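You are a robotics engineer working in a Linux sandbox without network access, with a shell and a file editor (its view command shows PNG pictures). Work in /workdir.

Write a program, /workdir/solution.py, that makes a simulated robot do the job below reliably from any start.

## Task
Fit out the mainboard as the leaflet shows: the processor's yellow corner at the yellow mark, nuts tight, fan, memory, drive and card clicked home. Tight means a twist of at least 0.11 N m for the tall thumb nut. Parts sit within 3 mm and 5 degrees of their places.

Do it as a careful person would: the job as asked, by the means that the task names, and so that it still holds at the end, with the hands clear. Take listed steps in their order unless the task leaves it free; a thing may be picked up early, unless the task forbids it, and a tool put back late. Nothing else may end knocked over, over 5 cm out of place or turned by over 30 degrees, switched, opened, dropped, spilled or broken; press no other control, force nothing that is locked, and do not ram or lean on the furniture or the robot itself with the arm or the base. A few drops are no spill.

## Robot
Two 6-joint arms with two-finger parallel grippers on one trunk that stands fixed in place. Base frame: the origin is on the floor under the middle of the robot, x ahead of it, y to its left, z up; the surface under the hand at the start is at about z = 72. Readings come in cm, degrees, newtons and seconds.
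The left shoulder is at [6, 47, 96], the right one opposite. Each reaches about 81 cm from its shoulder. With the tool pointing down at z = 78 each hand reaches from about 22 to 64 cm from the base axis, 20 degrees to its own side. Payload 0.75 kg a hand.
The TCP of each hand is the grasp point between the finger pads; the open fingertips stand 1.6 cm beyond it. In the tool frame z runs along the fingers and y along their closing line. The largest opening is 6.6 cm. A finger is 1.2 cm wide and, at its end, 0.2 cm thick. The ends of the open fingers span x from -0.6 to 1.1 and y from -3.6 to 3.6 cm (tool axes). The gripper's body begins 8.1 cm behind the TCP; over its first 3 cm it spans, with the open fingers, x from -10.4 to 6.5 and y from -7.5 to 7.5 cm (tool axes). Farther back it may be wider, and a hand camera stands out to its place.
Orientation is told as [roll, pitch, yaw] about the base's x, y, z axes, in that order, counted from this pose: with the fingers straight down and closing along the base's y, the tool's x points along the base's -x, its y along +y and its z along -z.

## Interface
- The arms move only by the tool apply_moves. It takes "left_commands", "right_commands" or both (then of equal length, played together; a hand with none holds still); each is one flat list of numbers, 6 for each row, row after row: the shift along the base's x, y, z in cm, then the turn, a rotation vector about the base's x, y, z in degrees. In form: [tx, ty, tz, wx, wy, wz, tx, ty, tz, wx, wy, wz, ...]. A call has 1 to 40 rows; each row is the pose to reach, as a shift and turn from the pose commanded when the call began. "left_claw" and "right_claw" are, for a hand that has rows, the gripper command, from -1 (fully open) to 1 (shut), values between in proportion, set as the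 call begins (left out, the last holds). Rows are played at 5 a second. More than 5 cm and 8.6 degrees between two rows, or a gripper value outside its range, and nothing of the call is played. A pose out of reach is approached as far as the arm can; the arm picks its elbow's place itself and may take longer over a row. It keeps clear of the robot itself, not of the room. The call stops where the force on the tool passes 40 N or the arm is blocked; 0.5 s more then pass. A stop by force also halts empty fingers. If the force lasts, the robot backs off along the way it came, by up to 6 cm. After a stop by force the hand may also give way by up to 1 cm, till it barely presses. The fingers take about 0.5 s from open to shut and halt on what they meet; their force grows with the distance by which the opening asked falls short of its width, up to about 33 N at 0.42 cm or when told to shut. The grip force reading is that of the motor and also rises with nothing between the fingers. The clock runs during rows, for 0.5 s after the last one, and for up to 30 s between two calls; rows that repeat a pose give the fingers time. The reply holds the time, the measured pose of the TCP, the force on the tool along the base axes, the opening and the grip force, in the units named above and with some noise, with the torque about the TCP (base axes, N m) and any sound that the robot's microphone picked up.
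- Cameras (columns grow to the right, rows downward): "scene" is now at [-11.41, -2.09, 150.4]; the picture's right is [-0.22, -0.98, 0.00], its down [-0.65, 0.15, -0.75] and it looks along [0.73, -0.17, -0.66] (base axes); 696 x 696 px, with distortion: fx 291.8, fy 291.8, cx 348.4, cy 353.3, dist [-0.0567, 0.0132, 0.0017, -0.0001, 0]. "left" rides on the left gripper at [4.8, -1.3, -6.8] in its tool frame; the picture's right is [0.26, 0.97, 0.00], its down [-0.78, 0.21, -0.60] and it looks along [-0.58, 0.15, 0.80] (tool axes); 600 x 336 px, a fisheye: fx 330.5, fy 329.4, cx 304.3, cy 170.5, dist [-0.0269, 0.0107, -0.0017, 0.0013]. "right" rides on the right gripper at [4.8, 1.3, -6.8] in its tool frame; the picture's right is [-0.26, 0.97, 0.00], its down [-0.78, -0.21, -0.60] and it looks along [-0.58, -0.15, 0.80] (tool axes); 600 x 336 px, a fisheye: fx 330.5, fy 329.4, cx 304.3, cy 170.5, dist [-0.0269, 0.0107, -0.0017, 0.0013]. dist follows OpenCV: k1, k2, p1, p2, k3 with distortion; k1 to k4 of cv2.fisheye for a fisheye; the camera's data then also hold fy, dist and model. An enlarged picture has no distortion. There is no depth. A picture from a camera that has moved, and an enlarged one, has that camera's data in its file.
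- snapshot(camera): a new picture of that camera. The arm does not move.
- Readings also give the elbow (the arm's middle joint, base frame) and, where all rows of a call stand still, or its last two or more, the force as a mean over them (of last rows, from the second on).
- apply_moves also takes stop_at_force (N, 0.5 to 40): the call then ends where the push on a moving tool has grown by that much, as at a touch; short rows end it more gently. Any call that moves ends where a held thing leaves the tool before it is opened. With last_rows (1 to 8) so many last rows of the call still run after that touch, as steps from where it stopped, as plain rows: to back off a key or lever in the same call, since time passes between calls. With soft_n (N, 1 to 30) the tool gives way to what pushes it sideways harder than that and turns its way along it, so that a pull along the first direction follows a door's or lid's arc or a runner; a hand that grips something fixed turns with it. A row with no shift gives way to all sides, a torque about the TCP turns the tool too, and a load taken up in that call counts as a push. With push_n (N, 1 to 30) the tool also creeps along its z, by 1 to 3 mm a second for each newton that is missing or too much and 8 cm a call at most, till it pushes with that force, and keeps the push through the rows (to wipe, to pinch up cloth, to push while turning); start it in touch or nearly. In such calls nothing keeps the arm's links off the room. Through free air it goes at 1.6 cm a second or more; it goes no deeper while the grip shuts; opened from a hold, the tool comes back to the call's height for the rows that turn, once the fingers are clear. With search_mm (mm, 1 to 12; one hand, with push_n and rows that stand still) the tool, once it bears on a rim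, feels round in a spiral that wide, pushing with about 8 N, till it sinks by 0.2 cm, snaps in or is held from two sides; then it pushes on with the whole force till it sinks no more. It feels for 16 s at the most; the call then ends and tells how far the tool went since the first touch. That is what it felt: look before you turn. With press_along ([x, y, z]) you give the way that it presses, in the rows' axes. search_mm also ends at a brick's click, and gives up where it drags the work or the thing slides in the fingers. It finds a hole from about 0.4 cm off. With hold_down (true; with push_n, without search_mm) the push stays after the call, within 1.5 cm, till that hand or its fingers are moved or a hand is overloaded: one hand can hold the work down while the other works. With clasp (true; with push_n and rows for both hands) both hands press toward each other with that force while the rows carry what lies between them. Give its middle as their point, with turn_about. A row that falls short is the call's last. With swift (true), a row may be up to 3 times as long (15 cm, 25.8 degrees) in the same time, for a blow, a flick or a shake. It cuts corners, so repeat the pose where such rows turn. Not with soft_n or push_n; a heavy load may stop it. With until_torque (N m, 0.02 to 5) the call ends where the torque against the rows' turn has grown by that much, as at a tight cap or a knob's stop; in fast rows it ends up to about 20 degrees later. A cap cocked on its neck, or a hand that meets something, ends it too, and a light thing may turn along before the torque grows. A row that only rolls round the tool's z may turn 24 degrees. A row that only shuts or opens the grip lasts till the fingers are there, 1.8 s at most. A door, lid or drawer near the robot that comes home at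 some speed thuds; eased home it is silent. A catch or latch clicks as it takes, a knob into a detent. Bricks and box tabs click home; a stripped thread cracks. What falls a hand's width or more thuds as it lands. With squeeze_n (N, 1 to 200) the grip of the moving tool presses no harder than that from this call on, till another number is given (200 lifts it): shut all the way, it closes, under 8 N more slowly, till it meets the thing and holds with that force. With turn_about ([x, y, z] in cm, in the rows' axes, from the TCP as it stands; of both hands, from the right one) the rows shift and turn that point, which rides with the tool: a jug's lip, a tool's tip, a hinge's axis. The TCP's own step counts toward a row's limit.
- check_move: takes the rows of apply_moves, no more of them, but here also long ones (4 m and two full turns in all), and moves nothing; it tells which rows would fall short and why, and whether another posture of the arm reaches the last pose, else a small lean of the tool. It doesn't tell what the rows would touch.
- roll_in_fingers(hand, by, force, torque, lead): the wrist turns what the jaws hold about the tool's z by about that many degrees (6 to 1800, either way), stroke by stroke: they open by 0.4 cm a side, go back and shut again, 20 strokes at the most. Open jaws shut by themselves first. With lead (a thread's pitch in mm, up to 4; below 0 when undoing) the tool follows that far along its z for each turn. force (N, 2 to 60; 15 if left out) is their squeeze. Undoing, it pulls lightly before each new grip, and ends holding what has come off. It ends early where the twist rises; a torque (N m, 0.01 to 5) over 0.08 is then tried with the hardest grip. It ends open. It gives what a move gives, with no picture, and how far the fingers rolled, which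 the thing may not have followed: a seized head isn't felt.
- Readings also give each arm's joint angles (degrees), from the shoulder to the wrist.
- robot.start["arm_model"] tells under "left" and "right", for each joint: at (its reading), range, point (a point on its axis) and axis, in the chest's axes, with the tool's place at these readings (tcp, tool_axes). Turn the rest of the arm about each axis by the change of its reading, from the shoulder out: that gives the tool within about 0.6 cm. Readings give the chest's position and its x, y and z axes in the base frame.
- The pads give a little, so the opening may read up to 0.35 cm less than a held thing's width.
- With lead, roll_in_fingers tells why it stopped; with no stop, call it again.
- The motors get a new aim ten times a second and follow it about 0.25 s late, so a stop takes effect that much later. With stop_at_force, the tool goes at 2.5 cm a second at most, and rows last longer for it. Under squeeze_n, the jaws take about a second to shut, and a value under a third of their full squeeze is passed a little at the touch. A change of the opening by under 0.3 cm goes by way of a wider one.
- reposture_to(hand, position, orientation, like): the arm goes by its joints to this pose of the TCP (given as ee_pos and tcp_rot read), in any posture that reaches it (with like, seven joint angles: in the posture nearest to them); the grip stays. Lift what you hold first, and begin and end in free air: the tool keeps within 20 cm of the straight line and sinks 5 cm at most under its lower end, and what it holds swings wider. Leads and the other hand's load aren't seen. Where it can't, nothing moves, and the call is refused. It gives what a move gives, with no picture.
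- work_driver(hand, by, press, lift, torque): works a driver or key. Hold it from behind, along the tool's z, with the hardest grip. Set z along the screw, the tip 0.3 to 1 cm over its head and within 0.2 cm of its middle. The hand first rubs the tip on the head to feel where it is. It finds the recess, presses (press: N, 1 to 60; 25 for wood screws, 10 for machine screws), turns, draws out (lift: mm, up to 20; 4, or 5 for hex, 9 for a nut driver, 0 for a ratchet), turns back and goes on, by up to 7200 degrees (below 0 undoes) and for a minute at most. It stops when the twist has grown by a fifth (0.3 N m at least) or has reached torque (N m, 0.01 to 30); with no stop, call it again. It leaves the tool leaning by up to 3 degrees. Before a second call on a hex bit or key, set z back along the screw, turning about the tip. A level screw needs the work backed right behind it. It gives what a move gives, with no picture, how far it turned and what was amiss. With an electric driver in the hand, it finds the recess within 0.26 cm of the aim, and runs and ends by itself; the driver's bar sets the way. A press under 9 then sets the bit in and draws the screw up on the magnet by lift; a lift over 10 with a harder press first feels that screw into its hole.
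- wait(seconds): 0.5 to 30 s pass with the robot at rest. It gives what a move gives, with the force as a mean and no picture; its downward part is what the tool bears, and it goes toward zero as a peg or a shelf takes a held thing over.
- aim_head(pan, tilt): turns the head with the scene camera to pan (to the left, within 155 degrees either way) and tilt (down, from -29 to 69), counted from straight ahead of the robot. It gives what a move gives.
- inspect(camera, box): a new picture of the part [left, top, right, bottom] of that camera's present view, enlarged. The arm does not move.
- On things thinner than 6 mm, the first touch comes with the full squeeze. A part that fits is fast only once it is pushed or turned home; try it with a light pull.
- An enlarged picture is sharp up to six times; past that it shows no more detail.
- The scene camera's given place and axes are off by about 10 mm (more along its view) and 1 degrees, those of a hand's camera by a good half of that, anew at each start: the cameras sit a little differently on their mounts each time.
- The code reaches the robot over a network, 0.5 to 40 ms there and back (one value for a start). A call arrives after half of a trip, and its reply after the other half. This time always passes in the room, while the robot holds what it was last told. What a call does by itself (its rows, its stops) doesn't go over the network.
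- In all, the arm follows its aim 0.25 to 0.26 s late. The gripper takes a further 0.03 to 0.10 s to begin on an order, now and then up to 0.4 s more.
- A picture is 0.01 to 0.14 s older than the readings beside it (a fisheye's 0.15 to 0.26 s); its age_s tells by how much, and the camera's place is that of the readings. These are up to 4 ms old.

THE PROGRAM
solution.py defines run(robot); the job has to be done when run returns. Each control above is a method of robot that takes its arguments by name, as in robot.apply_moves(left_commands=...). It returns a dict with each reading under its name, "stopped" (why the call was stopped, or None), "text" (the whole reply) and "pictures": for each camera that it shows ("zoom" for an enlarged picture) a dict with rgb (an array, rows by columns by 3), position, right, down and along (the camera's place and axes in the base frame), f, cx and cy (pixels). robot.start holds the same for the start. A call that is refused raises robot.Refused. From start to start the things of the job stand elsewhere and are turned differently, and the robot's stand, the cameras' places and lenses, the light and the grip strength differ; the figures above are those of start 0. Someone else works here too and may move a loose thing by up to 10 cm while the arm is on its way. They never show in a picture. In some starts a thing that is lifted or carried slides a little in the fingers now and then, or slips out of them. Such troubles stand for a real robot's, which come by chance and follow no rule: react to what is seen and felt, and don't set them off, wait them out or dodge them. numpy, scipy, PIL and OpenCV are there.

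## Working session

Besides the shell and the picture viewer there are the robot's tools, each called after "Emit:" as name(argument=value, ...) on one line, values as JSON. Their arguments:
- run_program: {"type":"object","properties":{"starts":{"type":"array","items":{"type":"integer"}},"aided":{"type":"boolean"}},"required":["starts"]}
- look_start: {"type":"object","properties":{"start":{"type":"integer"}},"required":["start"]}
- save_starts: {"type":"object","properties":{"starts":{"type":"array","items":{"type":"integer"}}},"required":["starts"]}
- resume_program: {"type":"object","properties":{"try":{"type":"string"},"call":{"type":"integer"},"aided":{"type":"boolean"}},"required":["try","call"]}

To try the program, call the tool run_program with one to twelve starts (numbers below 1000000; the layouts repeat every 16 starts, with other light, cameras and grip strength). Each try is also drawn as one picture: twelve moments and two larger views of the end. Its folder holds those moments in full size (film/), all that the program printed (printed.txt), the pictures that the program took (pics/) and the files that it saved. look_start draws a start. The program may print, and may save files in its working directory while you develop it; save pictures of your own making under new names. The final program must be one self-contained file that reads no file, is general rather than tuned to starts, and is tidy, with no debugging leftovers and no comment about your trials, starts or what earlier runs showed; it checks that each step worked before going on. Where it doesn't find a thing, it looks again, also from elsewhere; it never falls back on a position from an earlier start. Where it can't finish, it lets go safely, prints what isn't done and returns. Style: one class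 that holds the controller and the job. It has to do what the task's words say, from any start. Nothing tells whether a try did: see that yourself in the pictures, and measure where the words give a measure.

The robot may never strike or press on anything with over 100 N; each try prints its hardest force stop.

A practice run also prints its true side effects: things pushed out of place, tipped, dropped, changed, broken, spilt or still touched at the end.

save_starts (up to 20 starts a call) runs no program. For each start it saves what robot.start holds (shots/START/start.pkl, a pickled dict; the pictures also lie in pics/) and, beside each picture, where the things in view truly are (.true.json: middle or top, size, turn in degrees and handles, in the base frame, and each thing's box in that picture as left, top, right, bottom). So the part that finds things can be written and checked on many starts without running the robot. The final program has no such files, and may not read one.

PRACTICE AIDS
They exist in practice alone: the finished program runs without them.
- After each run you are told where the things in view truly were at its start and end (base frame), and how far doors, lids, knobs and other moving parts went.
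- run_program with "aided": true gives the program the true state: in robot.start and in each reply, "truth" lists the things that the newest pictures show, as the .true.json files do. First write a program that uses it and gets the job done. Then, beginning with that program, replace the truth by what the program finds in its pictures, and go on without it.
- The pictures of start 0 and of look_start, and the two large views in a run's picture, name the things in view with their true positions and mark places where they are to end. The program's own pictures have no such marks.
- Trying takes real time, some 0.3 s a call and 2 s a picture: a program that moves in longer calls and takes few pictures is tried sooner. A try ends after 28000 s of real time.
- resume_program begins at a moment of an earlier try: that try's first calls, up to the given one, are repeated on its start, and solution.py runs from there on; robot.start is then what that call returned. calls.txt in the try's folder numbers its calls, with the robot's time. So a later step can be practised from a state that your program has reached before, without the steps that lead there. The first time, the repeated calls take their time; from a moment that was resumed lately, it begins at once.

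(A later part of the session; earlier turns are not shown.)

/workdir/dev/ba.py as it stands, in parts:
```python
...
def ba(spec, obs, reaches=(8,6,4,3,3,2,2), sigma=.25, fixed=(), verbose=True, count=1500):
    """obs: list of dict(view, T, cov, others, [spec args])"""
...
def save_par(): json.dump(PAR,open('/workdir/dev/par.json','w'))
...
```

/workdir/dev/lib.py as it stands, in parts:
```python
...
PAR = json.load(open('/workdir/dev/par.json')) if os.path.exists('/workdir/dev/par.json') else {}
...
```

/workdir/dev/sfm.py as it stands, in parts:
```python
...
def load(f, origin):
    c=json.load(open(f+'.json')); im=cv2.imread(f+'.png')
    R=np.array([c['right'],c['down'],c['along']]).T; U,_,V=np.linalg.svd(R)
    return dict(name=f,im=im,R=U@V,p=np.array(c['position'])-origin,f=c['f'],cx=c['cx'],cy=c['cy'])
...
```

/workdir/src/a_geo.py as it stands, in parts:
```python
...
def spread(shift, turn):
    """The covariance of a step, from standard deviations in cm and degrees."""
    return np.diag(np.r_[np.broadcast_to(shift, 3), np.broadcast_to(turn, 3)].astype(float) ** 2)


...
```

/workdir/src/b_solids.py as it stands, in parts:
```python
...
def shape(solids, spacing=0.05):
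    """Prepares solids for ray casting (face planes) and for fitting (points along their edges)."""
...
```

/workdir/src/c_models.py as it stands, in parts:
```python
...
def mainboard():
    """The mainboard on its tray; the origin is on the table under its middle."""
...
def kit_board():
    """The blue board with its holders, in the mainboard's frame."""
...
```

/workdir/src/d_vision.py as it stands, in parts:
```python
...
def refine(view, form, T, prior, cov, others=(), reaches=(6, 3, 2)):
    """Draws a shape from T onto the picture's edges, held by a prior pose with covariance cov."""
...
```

```bash
cd /workdir && cat dev/lib.py dev/ba.py dev/exp_head.py dev/par.json solution.py
```

```text
import glob, json, pickle, sys, os, time
PAR = json.load(open('/workdir/dev/par.json')) if os.path.exists('/workdir/dev/par.json') else {}
USED = {}
def P(name, default):
    USED[name] = default
    return PAR.get(name, default)
for _f in sorted(glob.glob('/workdir/src/[a-e]_*.py')): exec(compile(open(_f).read(), _f, 'exec'))
np.set_printoptions(precision=2, suppress=True, linewidth=200)
def load_pic(f):
    c = json.load(open(f+'.json')); c['rgb'] = cv2.imread(f+'.png')[..., ::-1]
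    v = view_of(c); v.name = f
    return v
def tool_of(r, h): return pose(r[h+'_ee_pos'], Rotation.from_euler('xyz', r[h+'_tcp_rot'], degrees=True).as_matrix() @ DOWN)
def overlay(view, things, others=(), s=2, gamma=.75, crop=None, count=2500):
    im = cv2.resize((255*(view.rgb[..., ::-1]/255)**gamma).astype(np.uint8), None, fx=s, fy=s, interpolation=cv2.INTER_CUBIC)
    for k, (form, T) in enumerate(things):
        e = outline(view, form, T, [t for j, t in enumerate(things) if j != k]+list(others), count=count)
        for p in e.pixels:
            cv2.circle(im, tuple(int(v) for v in ((p+.5)*s-.5)*16), 12, [(255,0,255),(0,255,255),(0,0,255),(255,255,0)][k % 4], -1, cv2.LINE_AA, 4)
    if crop is not None: im = im[int(crop[1]*s):int(crop[3]*s), int(crop[0]*s):int(crop[2]*s)]
    return im
def sheet(ims, cols, size=None, out='/workdir/view/m.png'):
    if size: ims = [cv2.resize(i, None, fx=size/max(i.shape[:2]), fy=size/max(i.shape[:2]), interpolation=cv2.INTER_AREA) for i in ims]
    H = max(i.shape[0] for i in ims); W = max(i.shape[1] for i in ims)
    ims = [np.pad(i, ((0, H-i.shape[0]), (0, W-i.shape[1]), (0, 0))) for i in ims]
    while len(ims) % cols: ims.append(ims[0]*0)
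    cv2.imwrite(out, np.vstack([np.hstack(ims[i:i+cols]) for i in range(0, len(ims), cols)]))
exec(open('/workdir/dev/lib.py').read())
def ba(spec, obs, reaches=(8,6,4,3,3,2,2), sigma=.25, fixed=(), verbose=True, count=1500):
    """obs: list of dict(view, T, cov, others, [spec args])"""
    USED.clear(); spec(); names=[n for n in USED if n not in fixed]; base={n:PAR.get(n,USED[n]) for n in names}
    for n in names: PAR[n]=base[n]
    for reach in reaches:
        form=shape(spec()); D=[]
        for n in names:
            PAR[n]+=1e-3; D.append((np.concatenate([c for c,_ in spec()])-form.corners)/1e-3); PAR[n]-=1e-3
        D=np.array(D); data=[]
        for o in obs:
            o.setdefault('prior',o['T'])
            v,T=o['view'],o['T']; e=outline(v,form,T,o.get('others',()),count=count)
            if len(e.index)<20: continue
            where,weight=edge_marks(v,e,reach)
            S=np.einsum('nk,nkj->nj',e.across,sensitivity(v,e,T[:3,3]))
            a,b=form.ends[e.index].T; t=form.part[e.index]; s=S[:,:3]@T[:3,:3]
            Jp=np.einsum('pnk,nk->np',D[:,a],s*(1-t)[:,None])+np.einsum('pnk,nk->np',D[:,b],s*t[:,None])
            data.append([o,where,weight,S,Jp,np.zeros(6),min(e.gap/6,1)])
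        dp=np.zeros(len(names)); cur=np.array([PAR[n]-base[n] for n in names])
        for width in np.geomspace(reach/2,max(reach/5,.6),6):
            H=np.eye(len(names))/sigma**2; g=-(cur+dp)/sigma**2; keep=[]
            for o,where,weight,S,Jp,st,worth in data:
                tr,ask=share_out(where-(S@st+Jp@dp)[:,None],weight,width); w=tr*worth/width**2
                K=inv(o['cov']); A=inv((S.T*w)@S+K); Bm=(S.T*w)@Jp; gs=S.T@(w*ask)-K@(step_to(o['T'],o['prior'])+st)
                H+=(Jp.T*w)@Jp-Bm.T@A@Bm; g+=Jp.T@(w*ask)-Bm.T@A@gs; keep.append((A,Bm,gs)); o['sup']=tr.mean()
            d=np.linalg.solve(H,g); dp+=d
            for x,(A,Bm,gs) in zip(data,keep): x[5]+=A@(gs-Bm@d)
        for n,d in zip(names,dp): PAR[n]=float(PAR[n]+d)
        for x in data: x[0]['T']=nudge(x[0]['T'],x[5])
    sd=np.sqrt(np.diag(inv(H)))
    if verbose:
        print('support',np.round([o.get('sup',0) for o in obs],2))
        print(', '.join(f'{n} {PAR[n]:.3f}'+('?' if s>.03 else '') for n,s in zip(names,sd)))
def save_par(): json.dump(PAR,open('/workdir/dev/par.json','w'))
def log_views(d):
    L,s=pickle.load(open(d+'/log.pkl','rb')); out=[]
    for i,l in enumerate(L):
        for c,p in l['pics'].items():
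            v=view_of(p); v.name=f'{d}:{i}'; v.camera=l['args'].get('camera'); v.reading=l['last']; v.kind=c; out.append(v)
    return out,s
exec(open('/workdir/dev/lib.py').read())
class Rig:
    def __init__(s, robot):
        s.robot = robot; s.log = []; s.r = robot.start; s.start = {a: b for a, b in robot.start.items() if a != 'pictures'}
        s.arm = {h: arm_of(s.r['arm_model'][h], pose([0, 0, 96])) for h in ('left', 'right')} if 'arm_model' in s.r else None
        s.cmd = {h: tool_of(s.r, h) for h in ('left', 'right')}
    def call(s, name, **k):
        t = time.time(); r = getattr(s.robot, name)(**k)
        if 'left_ee_pos' in r: s.r = r
        s.log.append(dict(name=name, args=k, real=time.time()-t, reply={a: b for a, b in r.items() if a != 'pictures'}, pics=r.get('pictures', {}), last={a: b for a, b in s.r.items() if a != 'pictures'}, cmd=dict(s.cmd)))
        return r
    def rows(s, h, poses, **k):
        for i in range(0, len(poses), 40):
            P = poses[i:i+40]; rows = np.ravel([step_to(T, s.cmd[h]) for T in P]).tolist(); s.cmd[h] = P[-1]
            r = s.call('apply_moves', **{h+'_commands': rows}, **k)
            if r['stopped'] or 'out of reach' in r['text']: print('!', r['stopped'], [l for l in r['text'].split('\n') if 'reach' in l])
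        return r
    def line(s, h, T, v=3, hold=1, **k):
        d = step_to(T, s.cmd[h]); n = int(max(np.linalg.norm(d[:3])/v, np.linalg.norm(d[3:])/8))+1
        return s.rows(h, [nudge(s.cmd[h], d*(i+1)/n) for i in range(n)]+[T]*hold, **k)
    def joints(s, h, T, hold=1, **k):
        a = s.arm[h]; q0, q1 = inverse(a, s.cmd[h])[0], inverse(a, T)[0]
        for n in range(2, 80):
            P = [forward(a, q0+(q1-q0)*i/n)[0] for i in range(n+1)]
            P = [pose(s.cmd[h][:3, 3]+(T[:3, 3]-s.cmd[h][:3, 3])*i/n, p[:3, :3]) if 0 else p for i, p in enumerate(P)]
            d = np.array([step_to(b, c) for b, c in zip(P[1:], P)])
            if np.linalg.norm(d[:, :3], axis=1).max() < 4 and np.linalg.norm(d[:, 3:], axis=1).max() < 8.2: break
        return P[1:-1]+[T]*(hold+1)
    def save(s): pickle.dump((s.log, s.start), open('log.pkl', 'wb'))
{"top": 3.2756730475587803, "p3h": 2.5723251109190617, "kxb": 10.669198274093953, "sk": 2.2052440458818436, "skh": 0.3995550690868173, "ski": 1.9047964548665532, "sks": 1.0197188895813103, "skg": 0.6661117673253866, "hex": 0.3582572747019749, "hexh": 0.9444841189256921, "studr": 0.08437282182729944, "studh": 2.1980801226124695, "studx": 3.0059448089370786, "study": 3.909318232119532, "sx": 2.613861249686337, "sy": 1.401455287914629, "ml": 7.017237200835164, "mw": 0.40749929020628844, "mh": 0.7251155024358389, "mlip": 0.2112916487512627, "mx": 1.614372245762594, "my1": -6.8173220340813305, "my2": -9.2253906672036, "cl": 4.598877755360351, "cw": 0.4137629210304784, "ch": 0.7598586184185646, "clip": 0.23275660391927702, "cx": -6.810391264556677, "cy": 3.008902905143252, "dl": 1.0913460027530772, "dw": 0.5361454290441071, "dh": 0.7514267983386794, "dlip": 0.3519432418116958, "dx": -8.018703328792277, "dy": -6.0124301554936475, "tri":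 1.2124935217426156, "trix": -0.651385133819395, "triy": 4.664253809513434, "batr": 1.1058115151657564, "bath": 0.3247338557890242, "batr2": 0.9950795570846188, "bath2": 0.4019477712306104, "batx": -4.000791668353118, "baty": 5.013275126395205, "csl": 0.9864385814821108, "csw": 1.5046266323907584, "csh": 0.407277684499647, "csx": -3.9233514794354485, "csy": -1.2114288498702808, "pwl": 2.4855550939991544, "pww": 0.38632346964150843, "pwh": 1.0010119577599403, "pwx": 3.009355510466724, "pwy": -10.917325127161986, "k1x": -4.999523547305127, "k1y": 9.023997138171524, "k1": 0.4639858532796218, "k2x": -7.809687608562984, "k2y": 9.825933197377104, "k2": 0.36379424630228246, "k3x": -4.000842517022979, "k3y": -4.510794004709287, "k3": 0.41652518742595757, "k4x": -8.214102085297885, "k4y": -3.6016913730970255, "k4": 0.3114449311653951, "k5x": -7.015962978744769, "k5y": -9.525393129733194, "k5": 0.5156394793569119, "kh": 0.02948478131029773, "chw": 0.3913159643993465, "chh": 0.5716384366400564, "chx": 8.424561043900539, "chy": -1.903497842143759, "chs": 1.2523680006326097, "cpr": 0.29577188094218143, "cph": 0.7789252479752937, "cpx": -0.7885040245678738, "cps": 1.3022400782513583, "cpy": 7.917149922942487, "scr": 0.2850057756464869, "sch": 0.09921794846218013, "scx": 8.911045588431813, "scy": 10.826407205890916, "p1a": -2.381800602666249, "p1b": -0.40185336925125203, "p1h": 2.7776399307434216, "p2a": 0.5288566543313046, "p2b": 2.6983910748415525, "p2h": 1.371212365130597, "p3a": 3.3308964239736585, "p3b": 5.315708931482414, "p4a": 5.93518260294847, "p4b": 7.731715689148626, "p4h": 2.7681572619495247, "pya": 9.236734370216864, "pyb": 11.416180410912835, "tray": 1.9653924169124137, "bx": 9.567329371773278, "by": 11.463316285595639, "cupr": 0.8961366976818272, "cuph": 1.2631084202905867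, "rw": 0.9193287837815267, "rl": 7.5304933451859055, "rh": 0.7006641281276778, "cupx": -10.82186889491213, "cupy": 20.03489263113057, "cups": 4.206549218154188, "rx": -10.313821058302619, "ry": -23.5150403322923, "ew": 0.7362069472892836, "el": 1.7058496679432302, "eh": 0.784693986886104, "ex": -7.80978286858255, "ey": -35.451304952168314, "f1a": 3.36323227410243, "f1b": 5.028630455917833, "f1c": -28.9045856240977, "f1d": -19.629346265140363, "fh": 1.2983216849290353, "f2a": 2.702906714982351, "f2c": -30.655971386186852, "f2d": -20.118414677045852, "fh2": 1.4248146490925, "pedw": 1.5165427113059557, "kxa": -14.284471640145366, "kya": -38.94584471941727, "kyb": 39.09514679615466, "kbot": 1.2086270758132476}exec(open('/workdir/dev/exp_head.py').read())
def run(robot):
    g = Rig(robot); rng = np.random.default_rng(1)
    T = {t['name']: t for t in g.r['truth']}; b = np.array(T['test mainboard']['centre'])
    park = {'left': pose([25, 45, 100], DOWN), 'right': pose([25, -50, 100], DOWN)}
    for h in park: g.rows(h, g.joints(h, park[h]))
    for h in ('left', 'right'):
        a = g.arm[h]; n = 0; last = None
        for trial in range(200000):
            if n == 14: break
            yaw = rng.uniform(-110, 110); tilt = rng.normal(size=2)*16
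            R = pose(turn=[*tilt, 0])[:3, :3] @ pose(turn=[0, 0, yaw])[:3, :3] @ DOWN
            G = pose([b[0]+rng.uniform(-12, 3), b[1]+rng.uniform(-12, 12), rng.uniform(81.5, 89)], R)
            if inverse(a, G)[1] < 5 or np.linalg.norm(tilt) > 35: continue
            cam = place(G, [4.8, 0, -6.8]); d = R @ [-.4, 0, .9]; hit = cam+d*(74.5-cam[2])/d[2]
            if np.abs(hit[:2]-b[:2]).max() > 7: continue
            P = g.joints(h, G)
            if len(P) > (26 if n else 45) or min(p[2, 3] for p in P) < 81.3 or max(p[0, 3] for p in P) > b[0]+4: continue
            g.rows(h, P, **{h+'_claw': [-1, -.5, 0, .5][n % 4]}); n += 1
            g.call('snapshot', camera=h)
            if n % 4 == 1:
                v = view_of(robot.start['pictures']['scene']); u = project(v, place(G, [0, 0, -4]))
                g.call('inspect', camera='scene', box=[int(u[0]-45), int(u[1]-45), int(u[0]+45), int(u[1]+45)])
            if n == 2: g.call('inspect', camera=h, box=[0, 0, 600, 336])
            if n in (3, 6, 7, 10): g.call('inspect', camera=h, box=[200, 0, 400, 200])
        g.line(h, shifted(g.cmd[h], [-3, 0, 6]))
        g.rows(h, g.joints(h, park[h]))
    if b[1] > 0:
        h = 'left'; G = pose(b+[2, 14.5, 10], DOWN); g.rows(h, g.joints(h, G), left_claw=1)
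        g.line(h, shifted(G, [0, 0, -7.5]))
        r = g.line(h, shifted(g.cmd[h], [0, -6, 0]), v=.4, stop_at_force=20); print(r['left_ee_pos'], r['left_force'])
        g.cmd[h] = tool_of(r, h); g.line(h, shifted(g.cmd[h], [0, 2, 0])); g.line(h, shifted(g.cmd[h], [0, 0, 8]))
        g.call('snapshot', camera='scene')
    g.save()
    print({n: round(np.mean([l['real'] for l in g.log if l['name'] == n]), 2) for n in ('snapshot', 'inspect', 'apply_moves')})
```

View /workdir/start0/pics/000_scene.png

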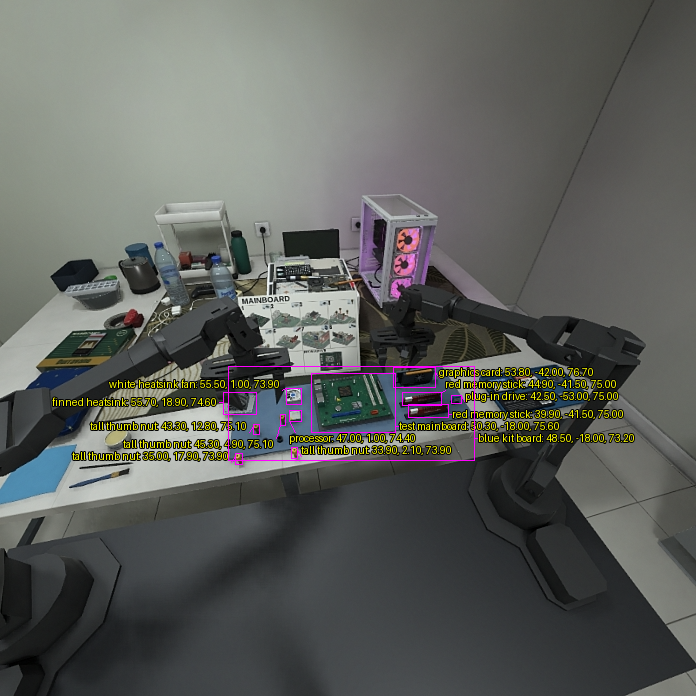

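```bash
cd /workdir && ls runs/004_start3/pics | grep png | tr '\n' ' '; echo; ls runs/003_start1/pics; cat shots/3/pics/000_scene.true.json | head -c 3000; cat tools/mont.py
```

```text
000_left.png 000_right.png 000_scene.png 004_zoom.png 006_zoom.png 008_zoom.png 011_zoom.png 013_zoom.png 015_zoom.png 018_zoom.png 020_zoom.png 022_zoom.png 025_zoom.png 027_zoom.png 029_zoom.png 032_zoom.png 034_zoom.png 037_zoom.png 039_zoom.png 042_zoom.png 046_zoom.png 048_zoom.png 051_zoom.png 053_zoom.png 056_zoom.png 058_zoom.png 061_zoom.png 063_zoom.png 066_zoom.png 068_right.png 139_right.png 141_right.png 
000_left.json
000_left.png
000_right.json
000_right.png
000_scene.json
000_scene.png
002_zoom.json
002_zoom.png
003_zoom.json
003_zoom.png
004_zoom.json
004_zoom.png
005_zoom.json
005_zoom.png
{"time_s": 0.0, "things": [{"name": "processor", "centre": [37.0, 16.0, 74.4], "size": [3.8, 3.8, 0.5], "yaw": -90.0, "tilt": 0, "foot_top_z": [74.2, 74.7], "box": [298, 372, 312, 382]}, {"name": "finned heatsink", "centre": [45.8, 36.6, 74.5], "size": [9.4, 7.4, 2.9], "yaw": -30.0, "tilt": 14, "foot_top_z": [71.8, 77.3], "box": [230, 339, 264, 367]}, {"name": "tall thumb nut", "centre": [32.5, 12.5, 75.1], "size": [1.6, 1.6, 3.8], "yaw": 167.0, "tilt": 0, "foot_top_z": [73.2, 77.0], "box": [311, 383, 317, 393]}, {"name": "tall thumb nut", "centre": [25.2, 19.0, 73.9], "size": [1.6, 1.6, 3.8], "yaw": 167.0, "tilt": 0, "foot_top_z": [72.0, 75.8], "box": [284, 406, 291, 417]}, {"name": "tall thumb nut", "centre": [31.6, 25.9, 75.1], "size": [1.6, 1.6, 3.8], "yaw": 144.0, "tilt": 0, "foot_top_z": [73.2, 77.0], "box": [264, 383, 271, 393]}, {"name": "tall thumb nut", "centre": [33.0, 37.1, 73.9], "size": [1.6, 1.6, 3.8], "yaw": -74.0, "tilt": 0, "foot_top_z": [72.0, 75.8], "box": [228, 379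, 236, 390]}, {"name": "white heatsink fan", "centre": [45.5, 16.0, 73.9], "size": [5.0, 5.0, 1.5], "yaw": -90.0, "tilt": 0, "foot_top_z": [73.2, 74.7], "box": [300, 347, 318, 363]}, {"name": "red memory stick", "centre": [29.9, -26.5, 75.0], "size": [0.7, 13.3, 3.6], "yaw": 180.0, "tilt": 2, "foot_top_z": [73.2, 76.8], "box": [428, 398, 478, 408]}, {"name": "red memory stick", "centre": [34.9, -26.5, 75.0], "size": [0.7, 13.3, 3.6], "yaw": 180.0, "tilt": 2, "foot_top_z": [73.2, 76.8], "box": [426, 383, 475, 393]}, {"name": "plug-in drive", "centre": [32.5, -38.0, 75.0], "size": [2.6, 0.8, 3.6], "yaw": -90.0, "tilt": 0, "foot_top_z": [73.2, 76.8], "box": [485, 393, 498, 401]}, {"name": "graphics card", "centre": [43.8, -27.0, 76.7], "size": [15.0, 1.8, 7.0], "yaw": -90.0, "tilt": 0, "foot_top_z": [73.2, 80.2], "box": [422, 350, 476, 368]}, {"name": "test mainboard", "centre": [40.3, -3.0, 75.6], "size": [24.5, 20.5, 4.8], "yaw": -90.0, "tilt": 0, "foot_top_z": [73.2, 78.0], "box": [325, 342, 411, 404]}, {"name": "blue kit board", "centre": [38.5, -3.0, 73.2], "size": [78.0, 25.0, 2.4], "yaw": -90.0, "tilt": 0, "foot_top_z": [72.0, 74.4], "box": [230, 341, 508, 423]}, {"name": "mainboard leaflet", "centre": [64.3, 7.6, 85.7], "size": [42.0, 19.3, 26.5], "yaw": -89.0, "tilt": 0, "foot_top_z": [72.4, 98.9], "box": [271, 242, 409, 339]}]}import sys, cv2, numpy as np
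# usage: mont.py out cols size files...
out, cols, size = sys.argv[1], int(sys.argv[2]), int(sys.argv[3])
ims=[]
for f in sys.argv[4:]:
    im=cv2.imread(f)
    s=size/max(im.shape[:2]); im=cv2.resize(im,None,fx=s,fy=s,interpolation=cv2.INTER_AREA)
    lab=f.replace('runs/','').replace('/pics','').replace('.png','')[-30:]
    cv2.putText(im,lab,(3,14),cv2.FONT_HERSHEY_SIMPLEX,0.45,(0,255,255),1,cv2.LINE_AA)
    ims.append(im)
H=max(i.shape[0] for i in ims); W=max(i.shape[1] for i in ims)
ims=[np.pad(i,((0,H-i.shape[0]),(0,W-i.shape[1]),(0,0))) for i in ims]
while len(ims)%cols: ims.append(ims[0]*0)
cv2.imwrite(out,np.vstack([np.hstack(ims[i:i+cols]) for i in range(0,len(ims),cols)]))
```

```bash
cd /workdir && python3 tools/mont.py view/m.png 4 450 $(ls runs/004_start3/pics/0{27,29,32,34,37,39,42,46,48,51,53,56,58,61,63,66}_zoom.png)
```

```text
(no output)
```

View /workdir/view/m.png

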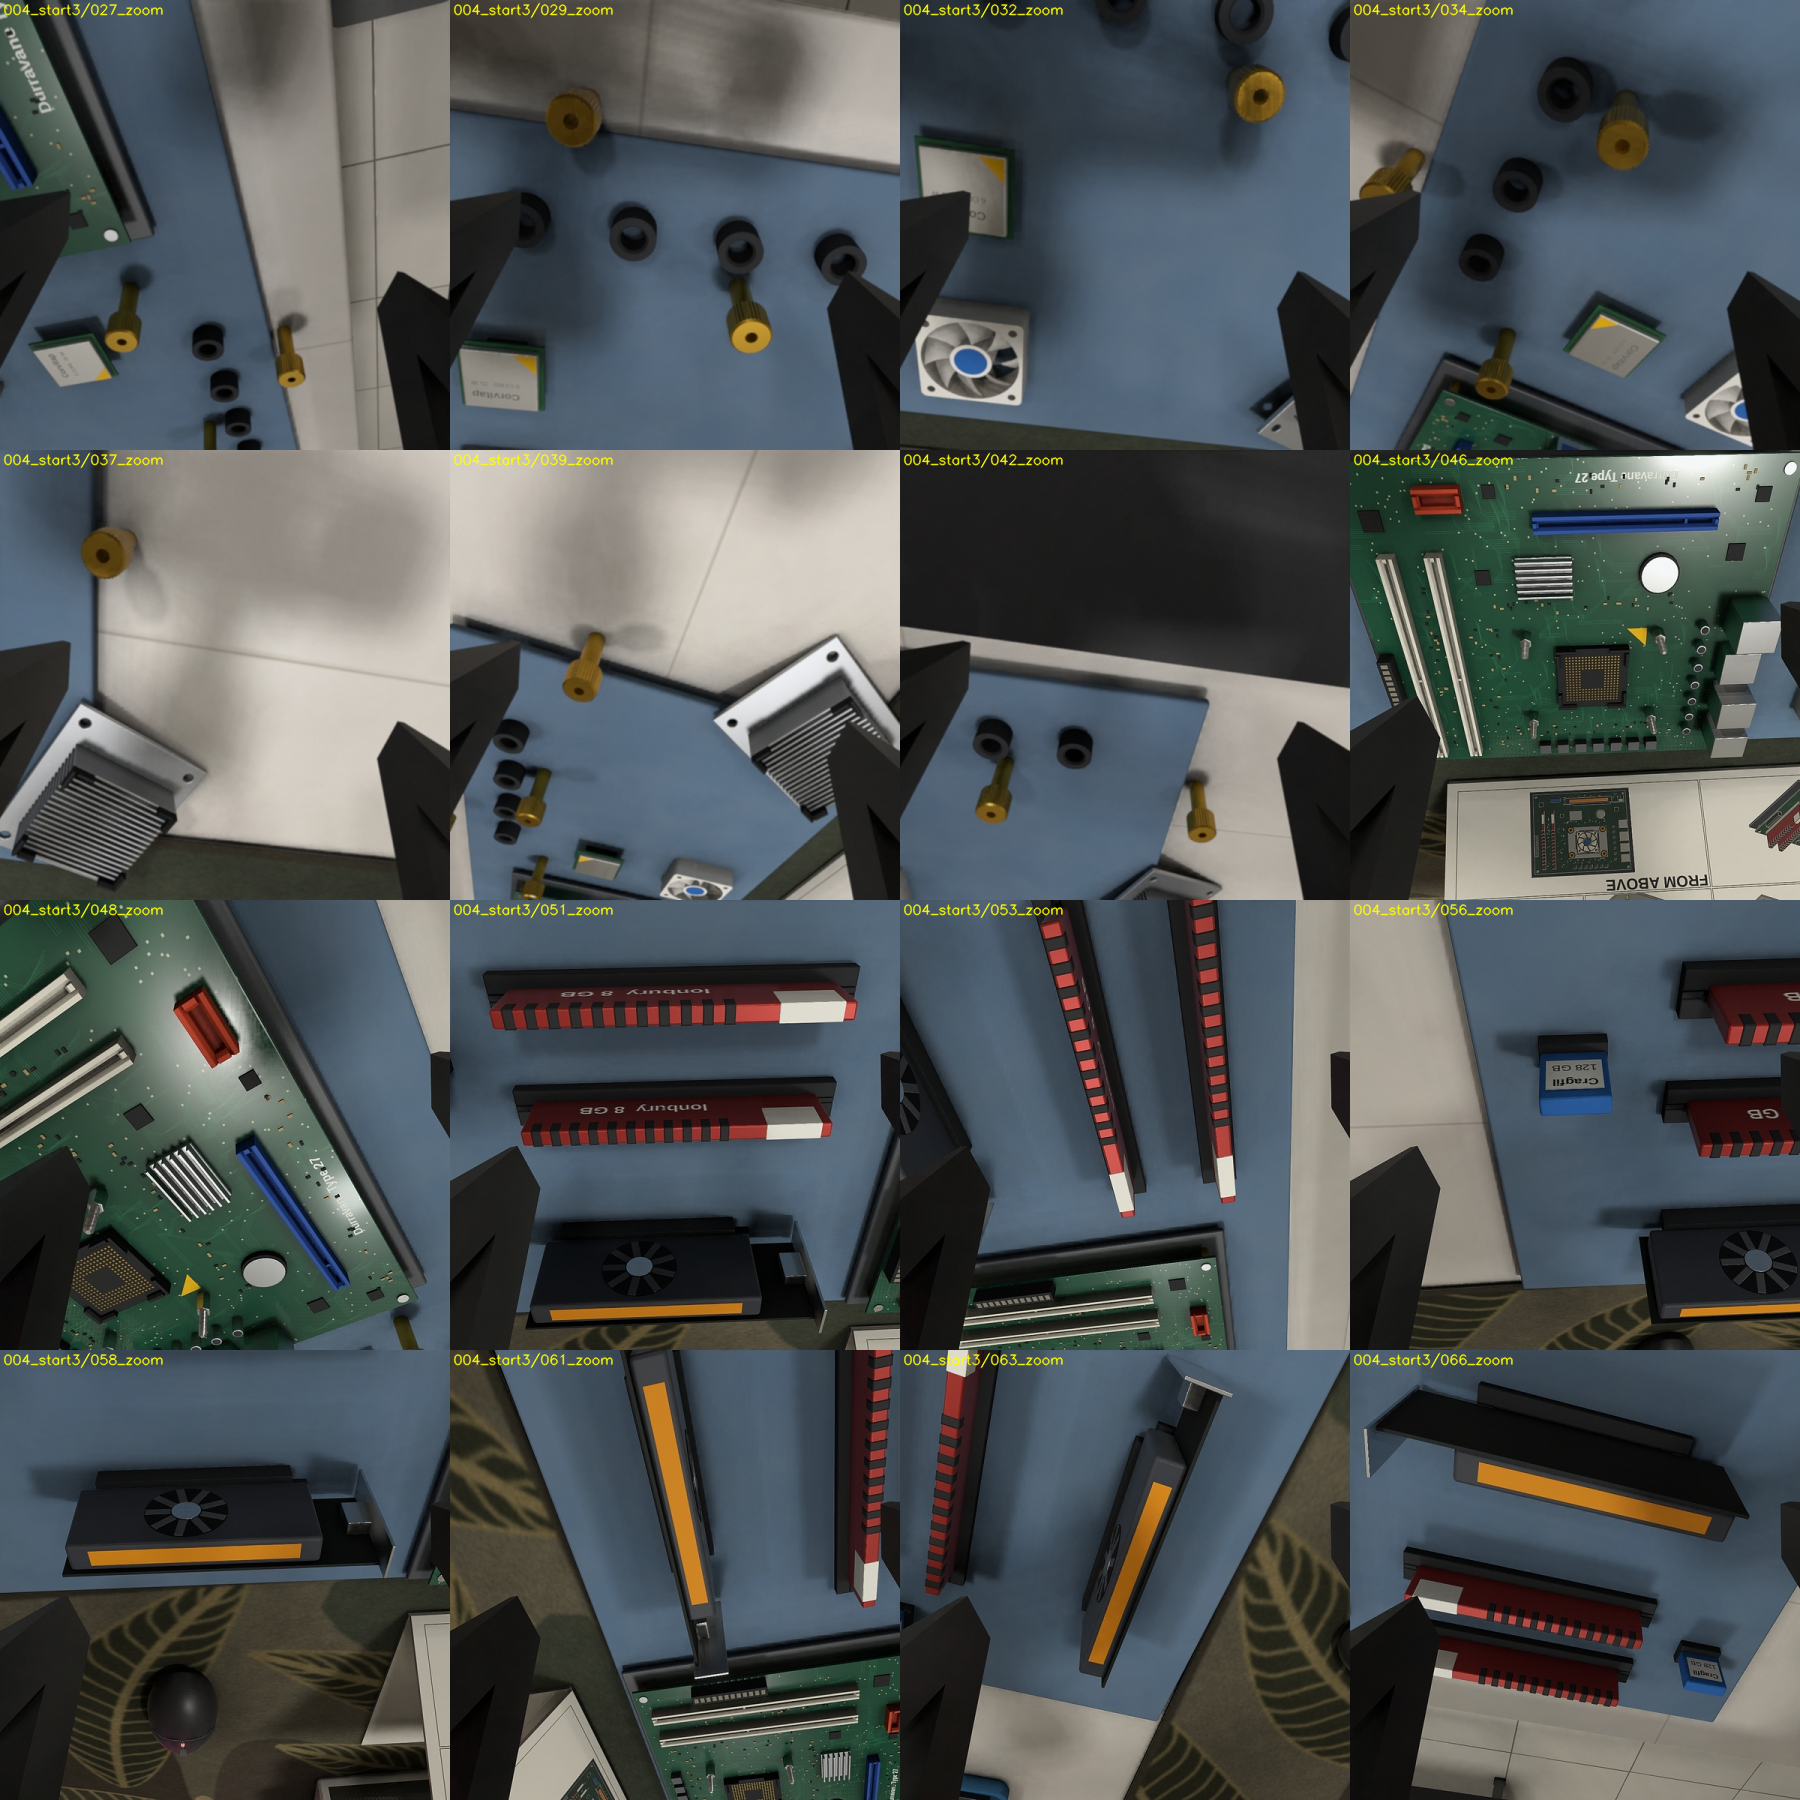

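```bash
cd /workdir && cat > dev/t1.py <<'E'
exec(open('/workdir/dev/ba.py').read())
PAR.update(top=3.2,tray=1.9,sk=2.2,ski=1.9,sks=1.0,skh=.4,skg=.67,studr=.19,studx=3.0,study=3.9,sx=2.6,sy=1.4,mx=1.6,my1=-6.8,my2=-9.2,cx=-6.8,cy=3.0,dx=-8.0,dy=-6.0,kbot=.8,pedw=1.1,kh=.1,kxa=-14.3,kxb=10.7,kya=-39,kyb=39,cupx=-10.8,cupy=20,cups=4.2,rx=-10.3,ry=-23.5,ex=-7.8,ey=-35)
for k in 'f1a f1b f1c f1d fh f2a f2c f2d fh2 ew el eh'.split(): PAR.pop(k,None)
save_par()
obs=pickle.load(open('dev/obs_board.pkl','rb'))
print(obs[0].keys())
for i,o in enumerate(obs): print(i,o['view'].name[-28:],o['view'].rgb.shape[:2],round(o.get('sup',0),2),o['T'][:3,3],end=' | ' if i%2==0 else '\n')
E
python3 dev/t1.py
```

```text
dict_keys(['view', 'T', 'cov', 'prior', 'sup'])
0 uns/003_start9/pics/004_zoom (696, 696) 0.75 [-0.55 -0.46  0.25] | 1 uns/004_start3/pics/004_zoom (600, 600) 0.57 [ 0.1  -0.57 -0.37]
2 uns/004_start3/pics/013_zoom (600, 600) 0.48 [ 0.07 -0.66 -0.55] | 3 uns/004_start3/pics/015_zoom (600, 600) 0.5 [ 0.07 -0.66 -0.54]
4 uns/004_start3/pics/018_zoom (600, 600) 0.53 [ 0.12 -0.5  -0.61] | 5 uns/004_start3/pics/022_zoom (600, 600) 0.65 [ 0.1  -0.54 -0.56]
6 uns/004_start3/pics/025_zoom (600, 600) 0.6 [ 0.14 -0.55 -0.69] | 7 uns/004_start3/pics/046_zoom (600, 600) 0.68 [ 0.01 -0.65 -0.46]
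8 uns/004_start3/pics/048_zoom (600, 600) 0.61 [ 0.08 -0.77 -0.58] | 9 ns/003_start14/pics/004_zoom (696, 696) 0.75 [-0.49 -0.49  0.2 ]
10 uns/003_start7/pics/004_zoom (696, 696) 0.71 [-0.49 -0.6   0.16] | 11 uns/003_start6/pics/004_zoom (696, 696) 0.77 [-0.53 -0.49  0.13]
12 ns/003_start15/pics/004_zoom (696, 696) 0.72 [-0.59 -0.59  0.22] | 13 uns/002_start0/pics/006_zoom (600, 600) 0.58 [-0.02 -0.75 -0.36]
14 runs/005_start13:3 (336, 600) 0.63 [50.76  1.26 71.08] | 15 runs/005_start13:6 (336, 600) 0.58 [50.68  1.05 71.27]
16 runs/005_start13:9 (336, 600) 0.58 [50.71  2.12 71.03] | 17 runs/005_start13:10 (600, 600) 0.52 [50.74  2.17 71.05]
18 runs/005_start13:12 (336, 600) 0.4 [50.32  1.7  70.87] | 19 runs/005_start13:14 (336, 600) 0.6 [50.47  1.44 70.95]
20 runs/005_start13:17 (336, 600) 0.5 [50.13  2.09 70.89] | 21 runs/005_start13:18 (600, 600) 0.54 [50.12  2.13 70.9 ]
22 runs/005_start13:20 (336, 600) 0.58 [50.24  1.69 70.88] | 23 runs/005_start13:21 (600, 600) 0.56 [50.27  1.78 70.86]
24 runs/005_start13:23 (336, 600) 0.51 [50.85  2.07 71.05] | 25 runs/005_start13:25 (336, 600) 0.62 [50.47  1.48 70.94]
26 runs/005_start13:28 (336, 600) 0.53 [50.35  1.76 70.91] | 27 runs/005_start13:29 (600, 600) 0.63 [50.33  1.78 70.95]
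28 runs/005_start13:31 (336, 600) 0.48 [50.43  1.64 70.97] | 29 runs/005_start13:33 (336, 600) 0.41 [50.15  1.39 70.99]
30 runs/005_start13:35 (336, 600) 0.58 [50.76  1.74 71.03] | 31 runs/005_start13:38 (336, 600) 0.62 [50.11  2.05 70.88]
32 runs/005_start13:42 (336, 600) 0.51 [51.26  2.24 71.19] | 33 runs/005_start13:45 (336, 600) 0.53 [51.17  2.25 71.54]
34 runs/005_start13:48 (336, 600) 0.46 [51.12  1.55 71.3 ] | 35 runs/005_start13:49 (600, 600) 0.56 [51.16  1.51 71.31]
36 runs/005_start13:51 (336, 600) 0.44 [50.52  1.87 70.57] | 37 runs/005_start13:53 (336, 600) 0.54 [51.21  1.71 71.27]
38 runs/005_start13:56 (336, 600) 0.48 [50.62  2.48 71.29] | 39 runs/005_start13:57 (600, 600) 0.59 [50.6   2.5  71.32]
40 runs/005_start13:59 (336, 600) 0.54 [50.64  2.76 71.41] | 41 runs/005_start13:60 (600, 600) 0.57 [50.62  2.77 71.45]
42 runs/005_start13:62 (336, 600) 0.24 [49.87  2.22 70.18] | 43 runs/005_start13:64 (336, 600) 0.5 [51.34  1.84 71.52]
44 runs/005_start13:67 (336, 600) 0.54 [50.83  2.14 71.38] | 45 runs/005_start13:68 (600, 600) 0.57 [50.8   2.16 71.36]
46 runs/005_start13:70 (336, 600) 0.46 [50.75  1.75 70.99] | 47 runs/005_start13:72 (336, 600) 0.55 [51.27  1.88 71.28]
48 runs/005_start13:74 (336, 600) 0.57 [51.46  2.2  71.95] | 49 runs/005_start13:77 (336, 600) 0.39 [50.77  1.85 70.93]
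50 runs/005_start12:3 (336, 600) 0.63 [ 40.59 -18.23  73.18] | 51 runs/005_start12:6 (336, 600) 0.68 [ 40.38 -17.9   73.07]
52 runs/005_start12:9 (336, 600) 0.64 [ 40.45 -17.73  72.77] | 53 runs/005_start12:10 (600, 600) 0.68 [ 40.48 -17.69  72.78]
54 runs/005_start12:12 (336, 600) 0.54 [ 40.02 -18.16  72.35] | 55 runs/005_start12:14 (336, 600) 0.68 [ 40.75 -17.55  72.05]
56 runs/005_start12:17 (336, 600) 0.53 [ 40.47 -18.    72.58] | 57 runs/005_start12:18 (600, 600) 0.63 [ 40.56 -17.99  72.58]
58 runs/005_start12:20 (336, 600) 0.48 [ 39.28 -19.02  73.72] | 59 runs/005_start12:21 (600, 600) 0.63 [ 39.33 -18.99  73.74]
60 runs/005_start12:23 (336, 600) 0.58 [ 40.87 -17.37  72.49] | 61 runs/005_start12:25 (336, 600) 0.56 [ 39.94 -17.39  72.07]
62 runs/005_start12:28 (336, 600) 0.66 [ 39.89 -18.06  73.04] | 63 runs/005_start12:29 (600, 600) 0.71 [ 39.93 -18.03  73.02]
64 runs/005_start12:31 (336, 600) 0.62 [ 40.89 -17.6   72.31] | 65 runs/005_start12:33 (336, 600) 0.54 [ 40.64 -17.54  72.37]
66 runs/005_start12:35 (336, 600) 0.6 [ 40.97 -18.08  73.35] | 67 runs/005_start12:38 (336, 600) 0.55 [ 40.99 -17.58  72.96]
68 runs/005_start12:42 (336, 600) 0.61 [ 40.72 -17.08  72.05] | 69 runs/005_start12:45 (336, 600) 0.55 [ 41.21 -17.35  72.12]
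70 runs/005_start12:48 (336, 600) 0.49 [ 39.97 -17.02  72.17] | 71 runs/005_start12:49 (600, 600) 0.61 [ 39.98 -16.98  72.29]
72 runs/005_start12:51 (336, 600) 0.48 [ 40.38 -16.48  72.45] | 73 runs/005_start12:53 (336, 600) 0.55 [ 39.94 -17.14  72.21]
74 runs/005_start12:56 (336, 600) 0.51 [ 40.91 -17.95  71.63] | 75 runs/005_start12:57 (600, 600) 0.74 [ 40.95 -17.99  71.62]
76 runs/005_start12:59 (336, 600) 0.51 [ 41.01 -17.21  72.02] | 77 runs/005_start12:60 (600, 600) 0.69 [ 41.04 -17.19  71.98]
78 runs/005_start12:62 (336, 600) 0.45 [ 39.79 -16.8   72.33] | 79 runs/005_start12:64 (336, 600) 0.52 [ 40.38 -17.76  71.66]
80 runs/005_start12:67 (336, 600) 0.41 [ 40.06 -16.15  72.53] | 81 runs/005_start12:68 (600, 600) 0.55 [ 40.09 -16.14  72.65]
82 runs/005_start12:70 (336, 600) 0.47 [ 40.96 -17.52  72.26] | 83 runs/005_start12:72 (336, 600) 0.43 [ 40.69 -16.88  72.29]
84 runs/005_start12:74 (336, 600) 0.6 [ 41.2  -17.31  72.41] | 85 runs/005_start12:77 (336, 600) 0.52 [ 40.41 -17.41  72.03]
```

```bash
cd /workdir && cat > dev/t2.py <<'E'
exec(open('/workdir/dev/ba.py').read())
obs=pickle.load(open('dev/obs_board.pkl','rb'))
for o in obs: o['view'].rgb=o['view'].rgb.astype(np.float32); o['view'].blurred={}
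FIX='sk ski sks studr studx study sx sy mx my1 my2 cx cy dx dy kbot pedw kh kxa kxb kya kyb cupx cupy cups rx ry ex ey top f1a f1b f1c f1d fh f2a f2c f2d fh2 ew el eh'.split()
ba(lambda: mainboard()+kit_board(), obs, reaches=(3,2,2), fixed=FIX, sigma=.15, count=900)
save_par()
out=[]
form=shape(mainboard()+kit_board())
for o in obs:
    v=o['view']
    if v.name.startswith('runs/005'):
        f=refine(v,form,o['T'],o['T'],spread(1,5),reaches=(2,))
        out.append(dict(name=v.name,camera=v.camera,kind=v.kind,reading=v.reading,cam=v.pose,T=f.pose,cov=f.cov,sup=f.support))
    v.rgb=v.rgb.astype(np.uint8); v.blurred={}
pickle.dump(obs,open('dev/obs_board.pkl','wb')); pickle.dump(out,open('dev/kin_obs.pkl','wb'))
E
time python3 dev/t2.py
```

```text
support [0.72 0.57 0.49 0.5  0.53 0.64 0.56 0.68 0.59 0.73 0.69 0.73 0.69 0.56 0.61 0.58 0.58 0.53 0.41 0.59 0.49 0.53 0.58 0.56 0.5  0.61 0.53 0.63 0.48 0.41 0.55 0.61 0.51 0.53 0.47 0.56 0.43 0.53 0.49
 0.54 0.53 0.57 0.24 0.49 0.53 0.57 0.46 0.54 0.56 0.38 0.62 0.67 0.62 0.67 0.52 0.64 0.52 0.64 0.48 0.6  0.57 0.54 0.63 0.71 0.6  0.54 0.59 0.54 0.57 0.56 0.48 0.6  0.48 0.54 0.5  0.69 0.49 0.68
 0.44 0.52 0.4  0.52 0.47 0.43 0.59 0.52]
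skh 0.413, skg 0.677, hex 0.355, hexh 0.958, studh 2.206, ml 6.991, mw 0.406, mh 0.733, mlip 0.211, cl 4.593, cw 0.413, ch 0.765, clip 0.233, dl 1.089, dw 0.536, dh 0.763, dlip 0.352, tri 1.210, trix -0.649, triy 4.657, batr 1.103, bath 0.331, batr2 0.994, bath2 0.410, batx -3.995, baty 5.007, csl 0.989, csw 1.499, csh 0.356, csx -3.910, csy -1.197, pwl 2.483, pww 0.389, pwh 0.992, pwx 3.015, pwy -10.899, k1x -5.000, k1y 9.016, k1 0.455, k2x -7.803, k2y 9.814, k2 0.355, k3x -4.006, k3y -4.498, k3 0.405, k4x -8.203, k4y -3.597, k4 0.302, k5x -7.010, k5y -9.506, k5 0.505, chw 0.390, chh 0.574, chx 8.414, chy -1.896, chs 1.250, cpr 0.295, cph 0.785, cpx -0.787, cps 1.301, cpy 7.909, scr 0.289, sch 0.116, scx 8.911, scy 10.811, p1a -2.375, p1b -0.397, p1h 2.783, p2a 0.533, p2b 2.701, p2h 1.377, p3a 3.333, p3b 5.314, p3h 2.579, p4a 5.931, p4b 7.721, p4h 2.776, pya 9.226, pyb 11.403, tray 1.921, bx 9.557, by 11.448, cupr 0.883, cuph 1.209, rw 0.909, rl 7.531, rh 0.638
real	0m15.727s
user	0m16.669s
sys	0m0.943s
```

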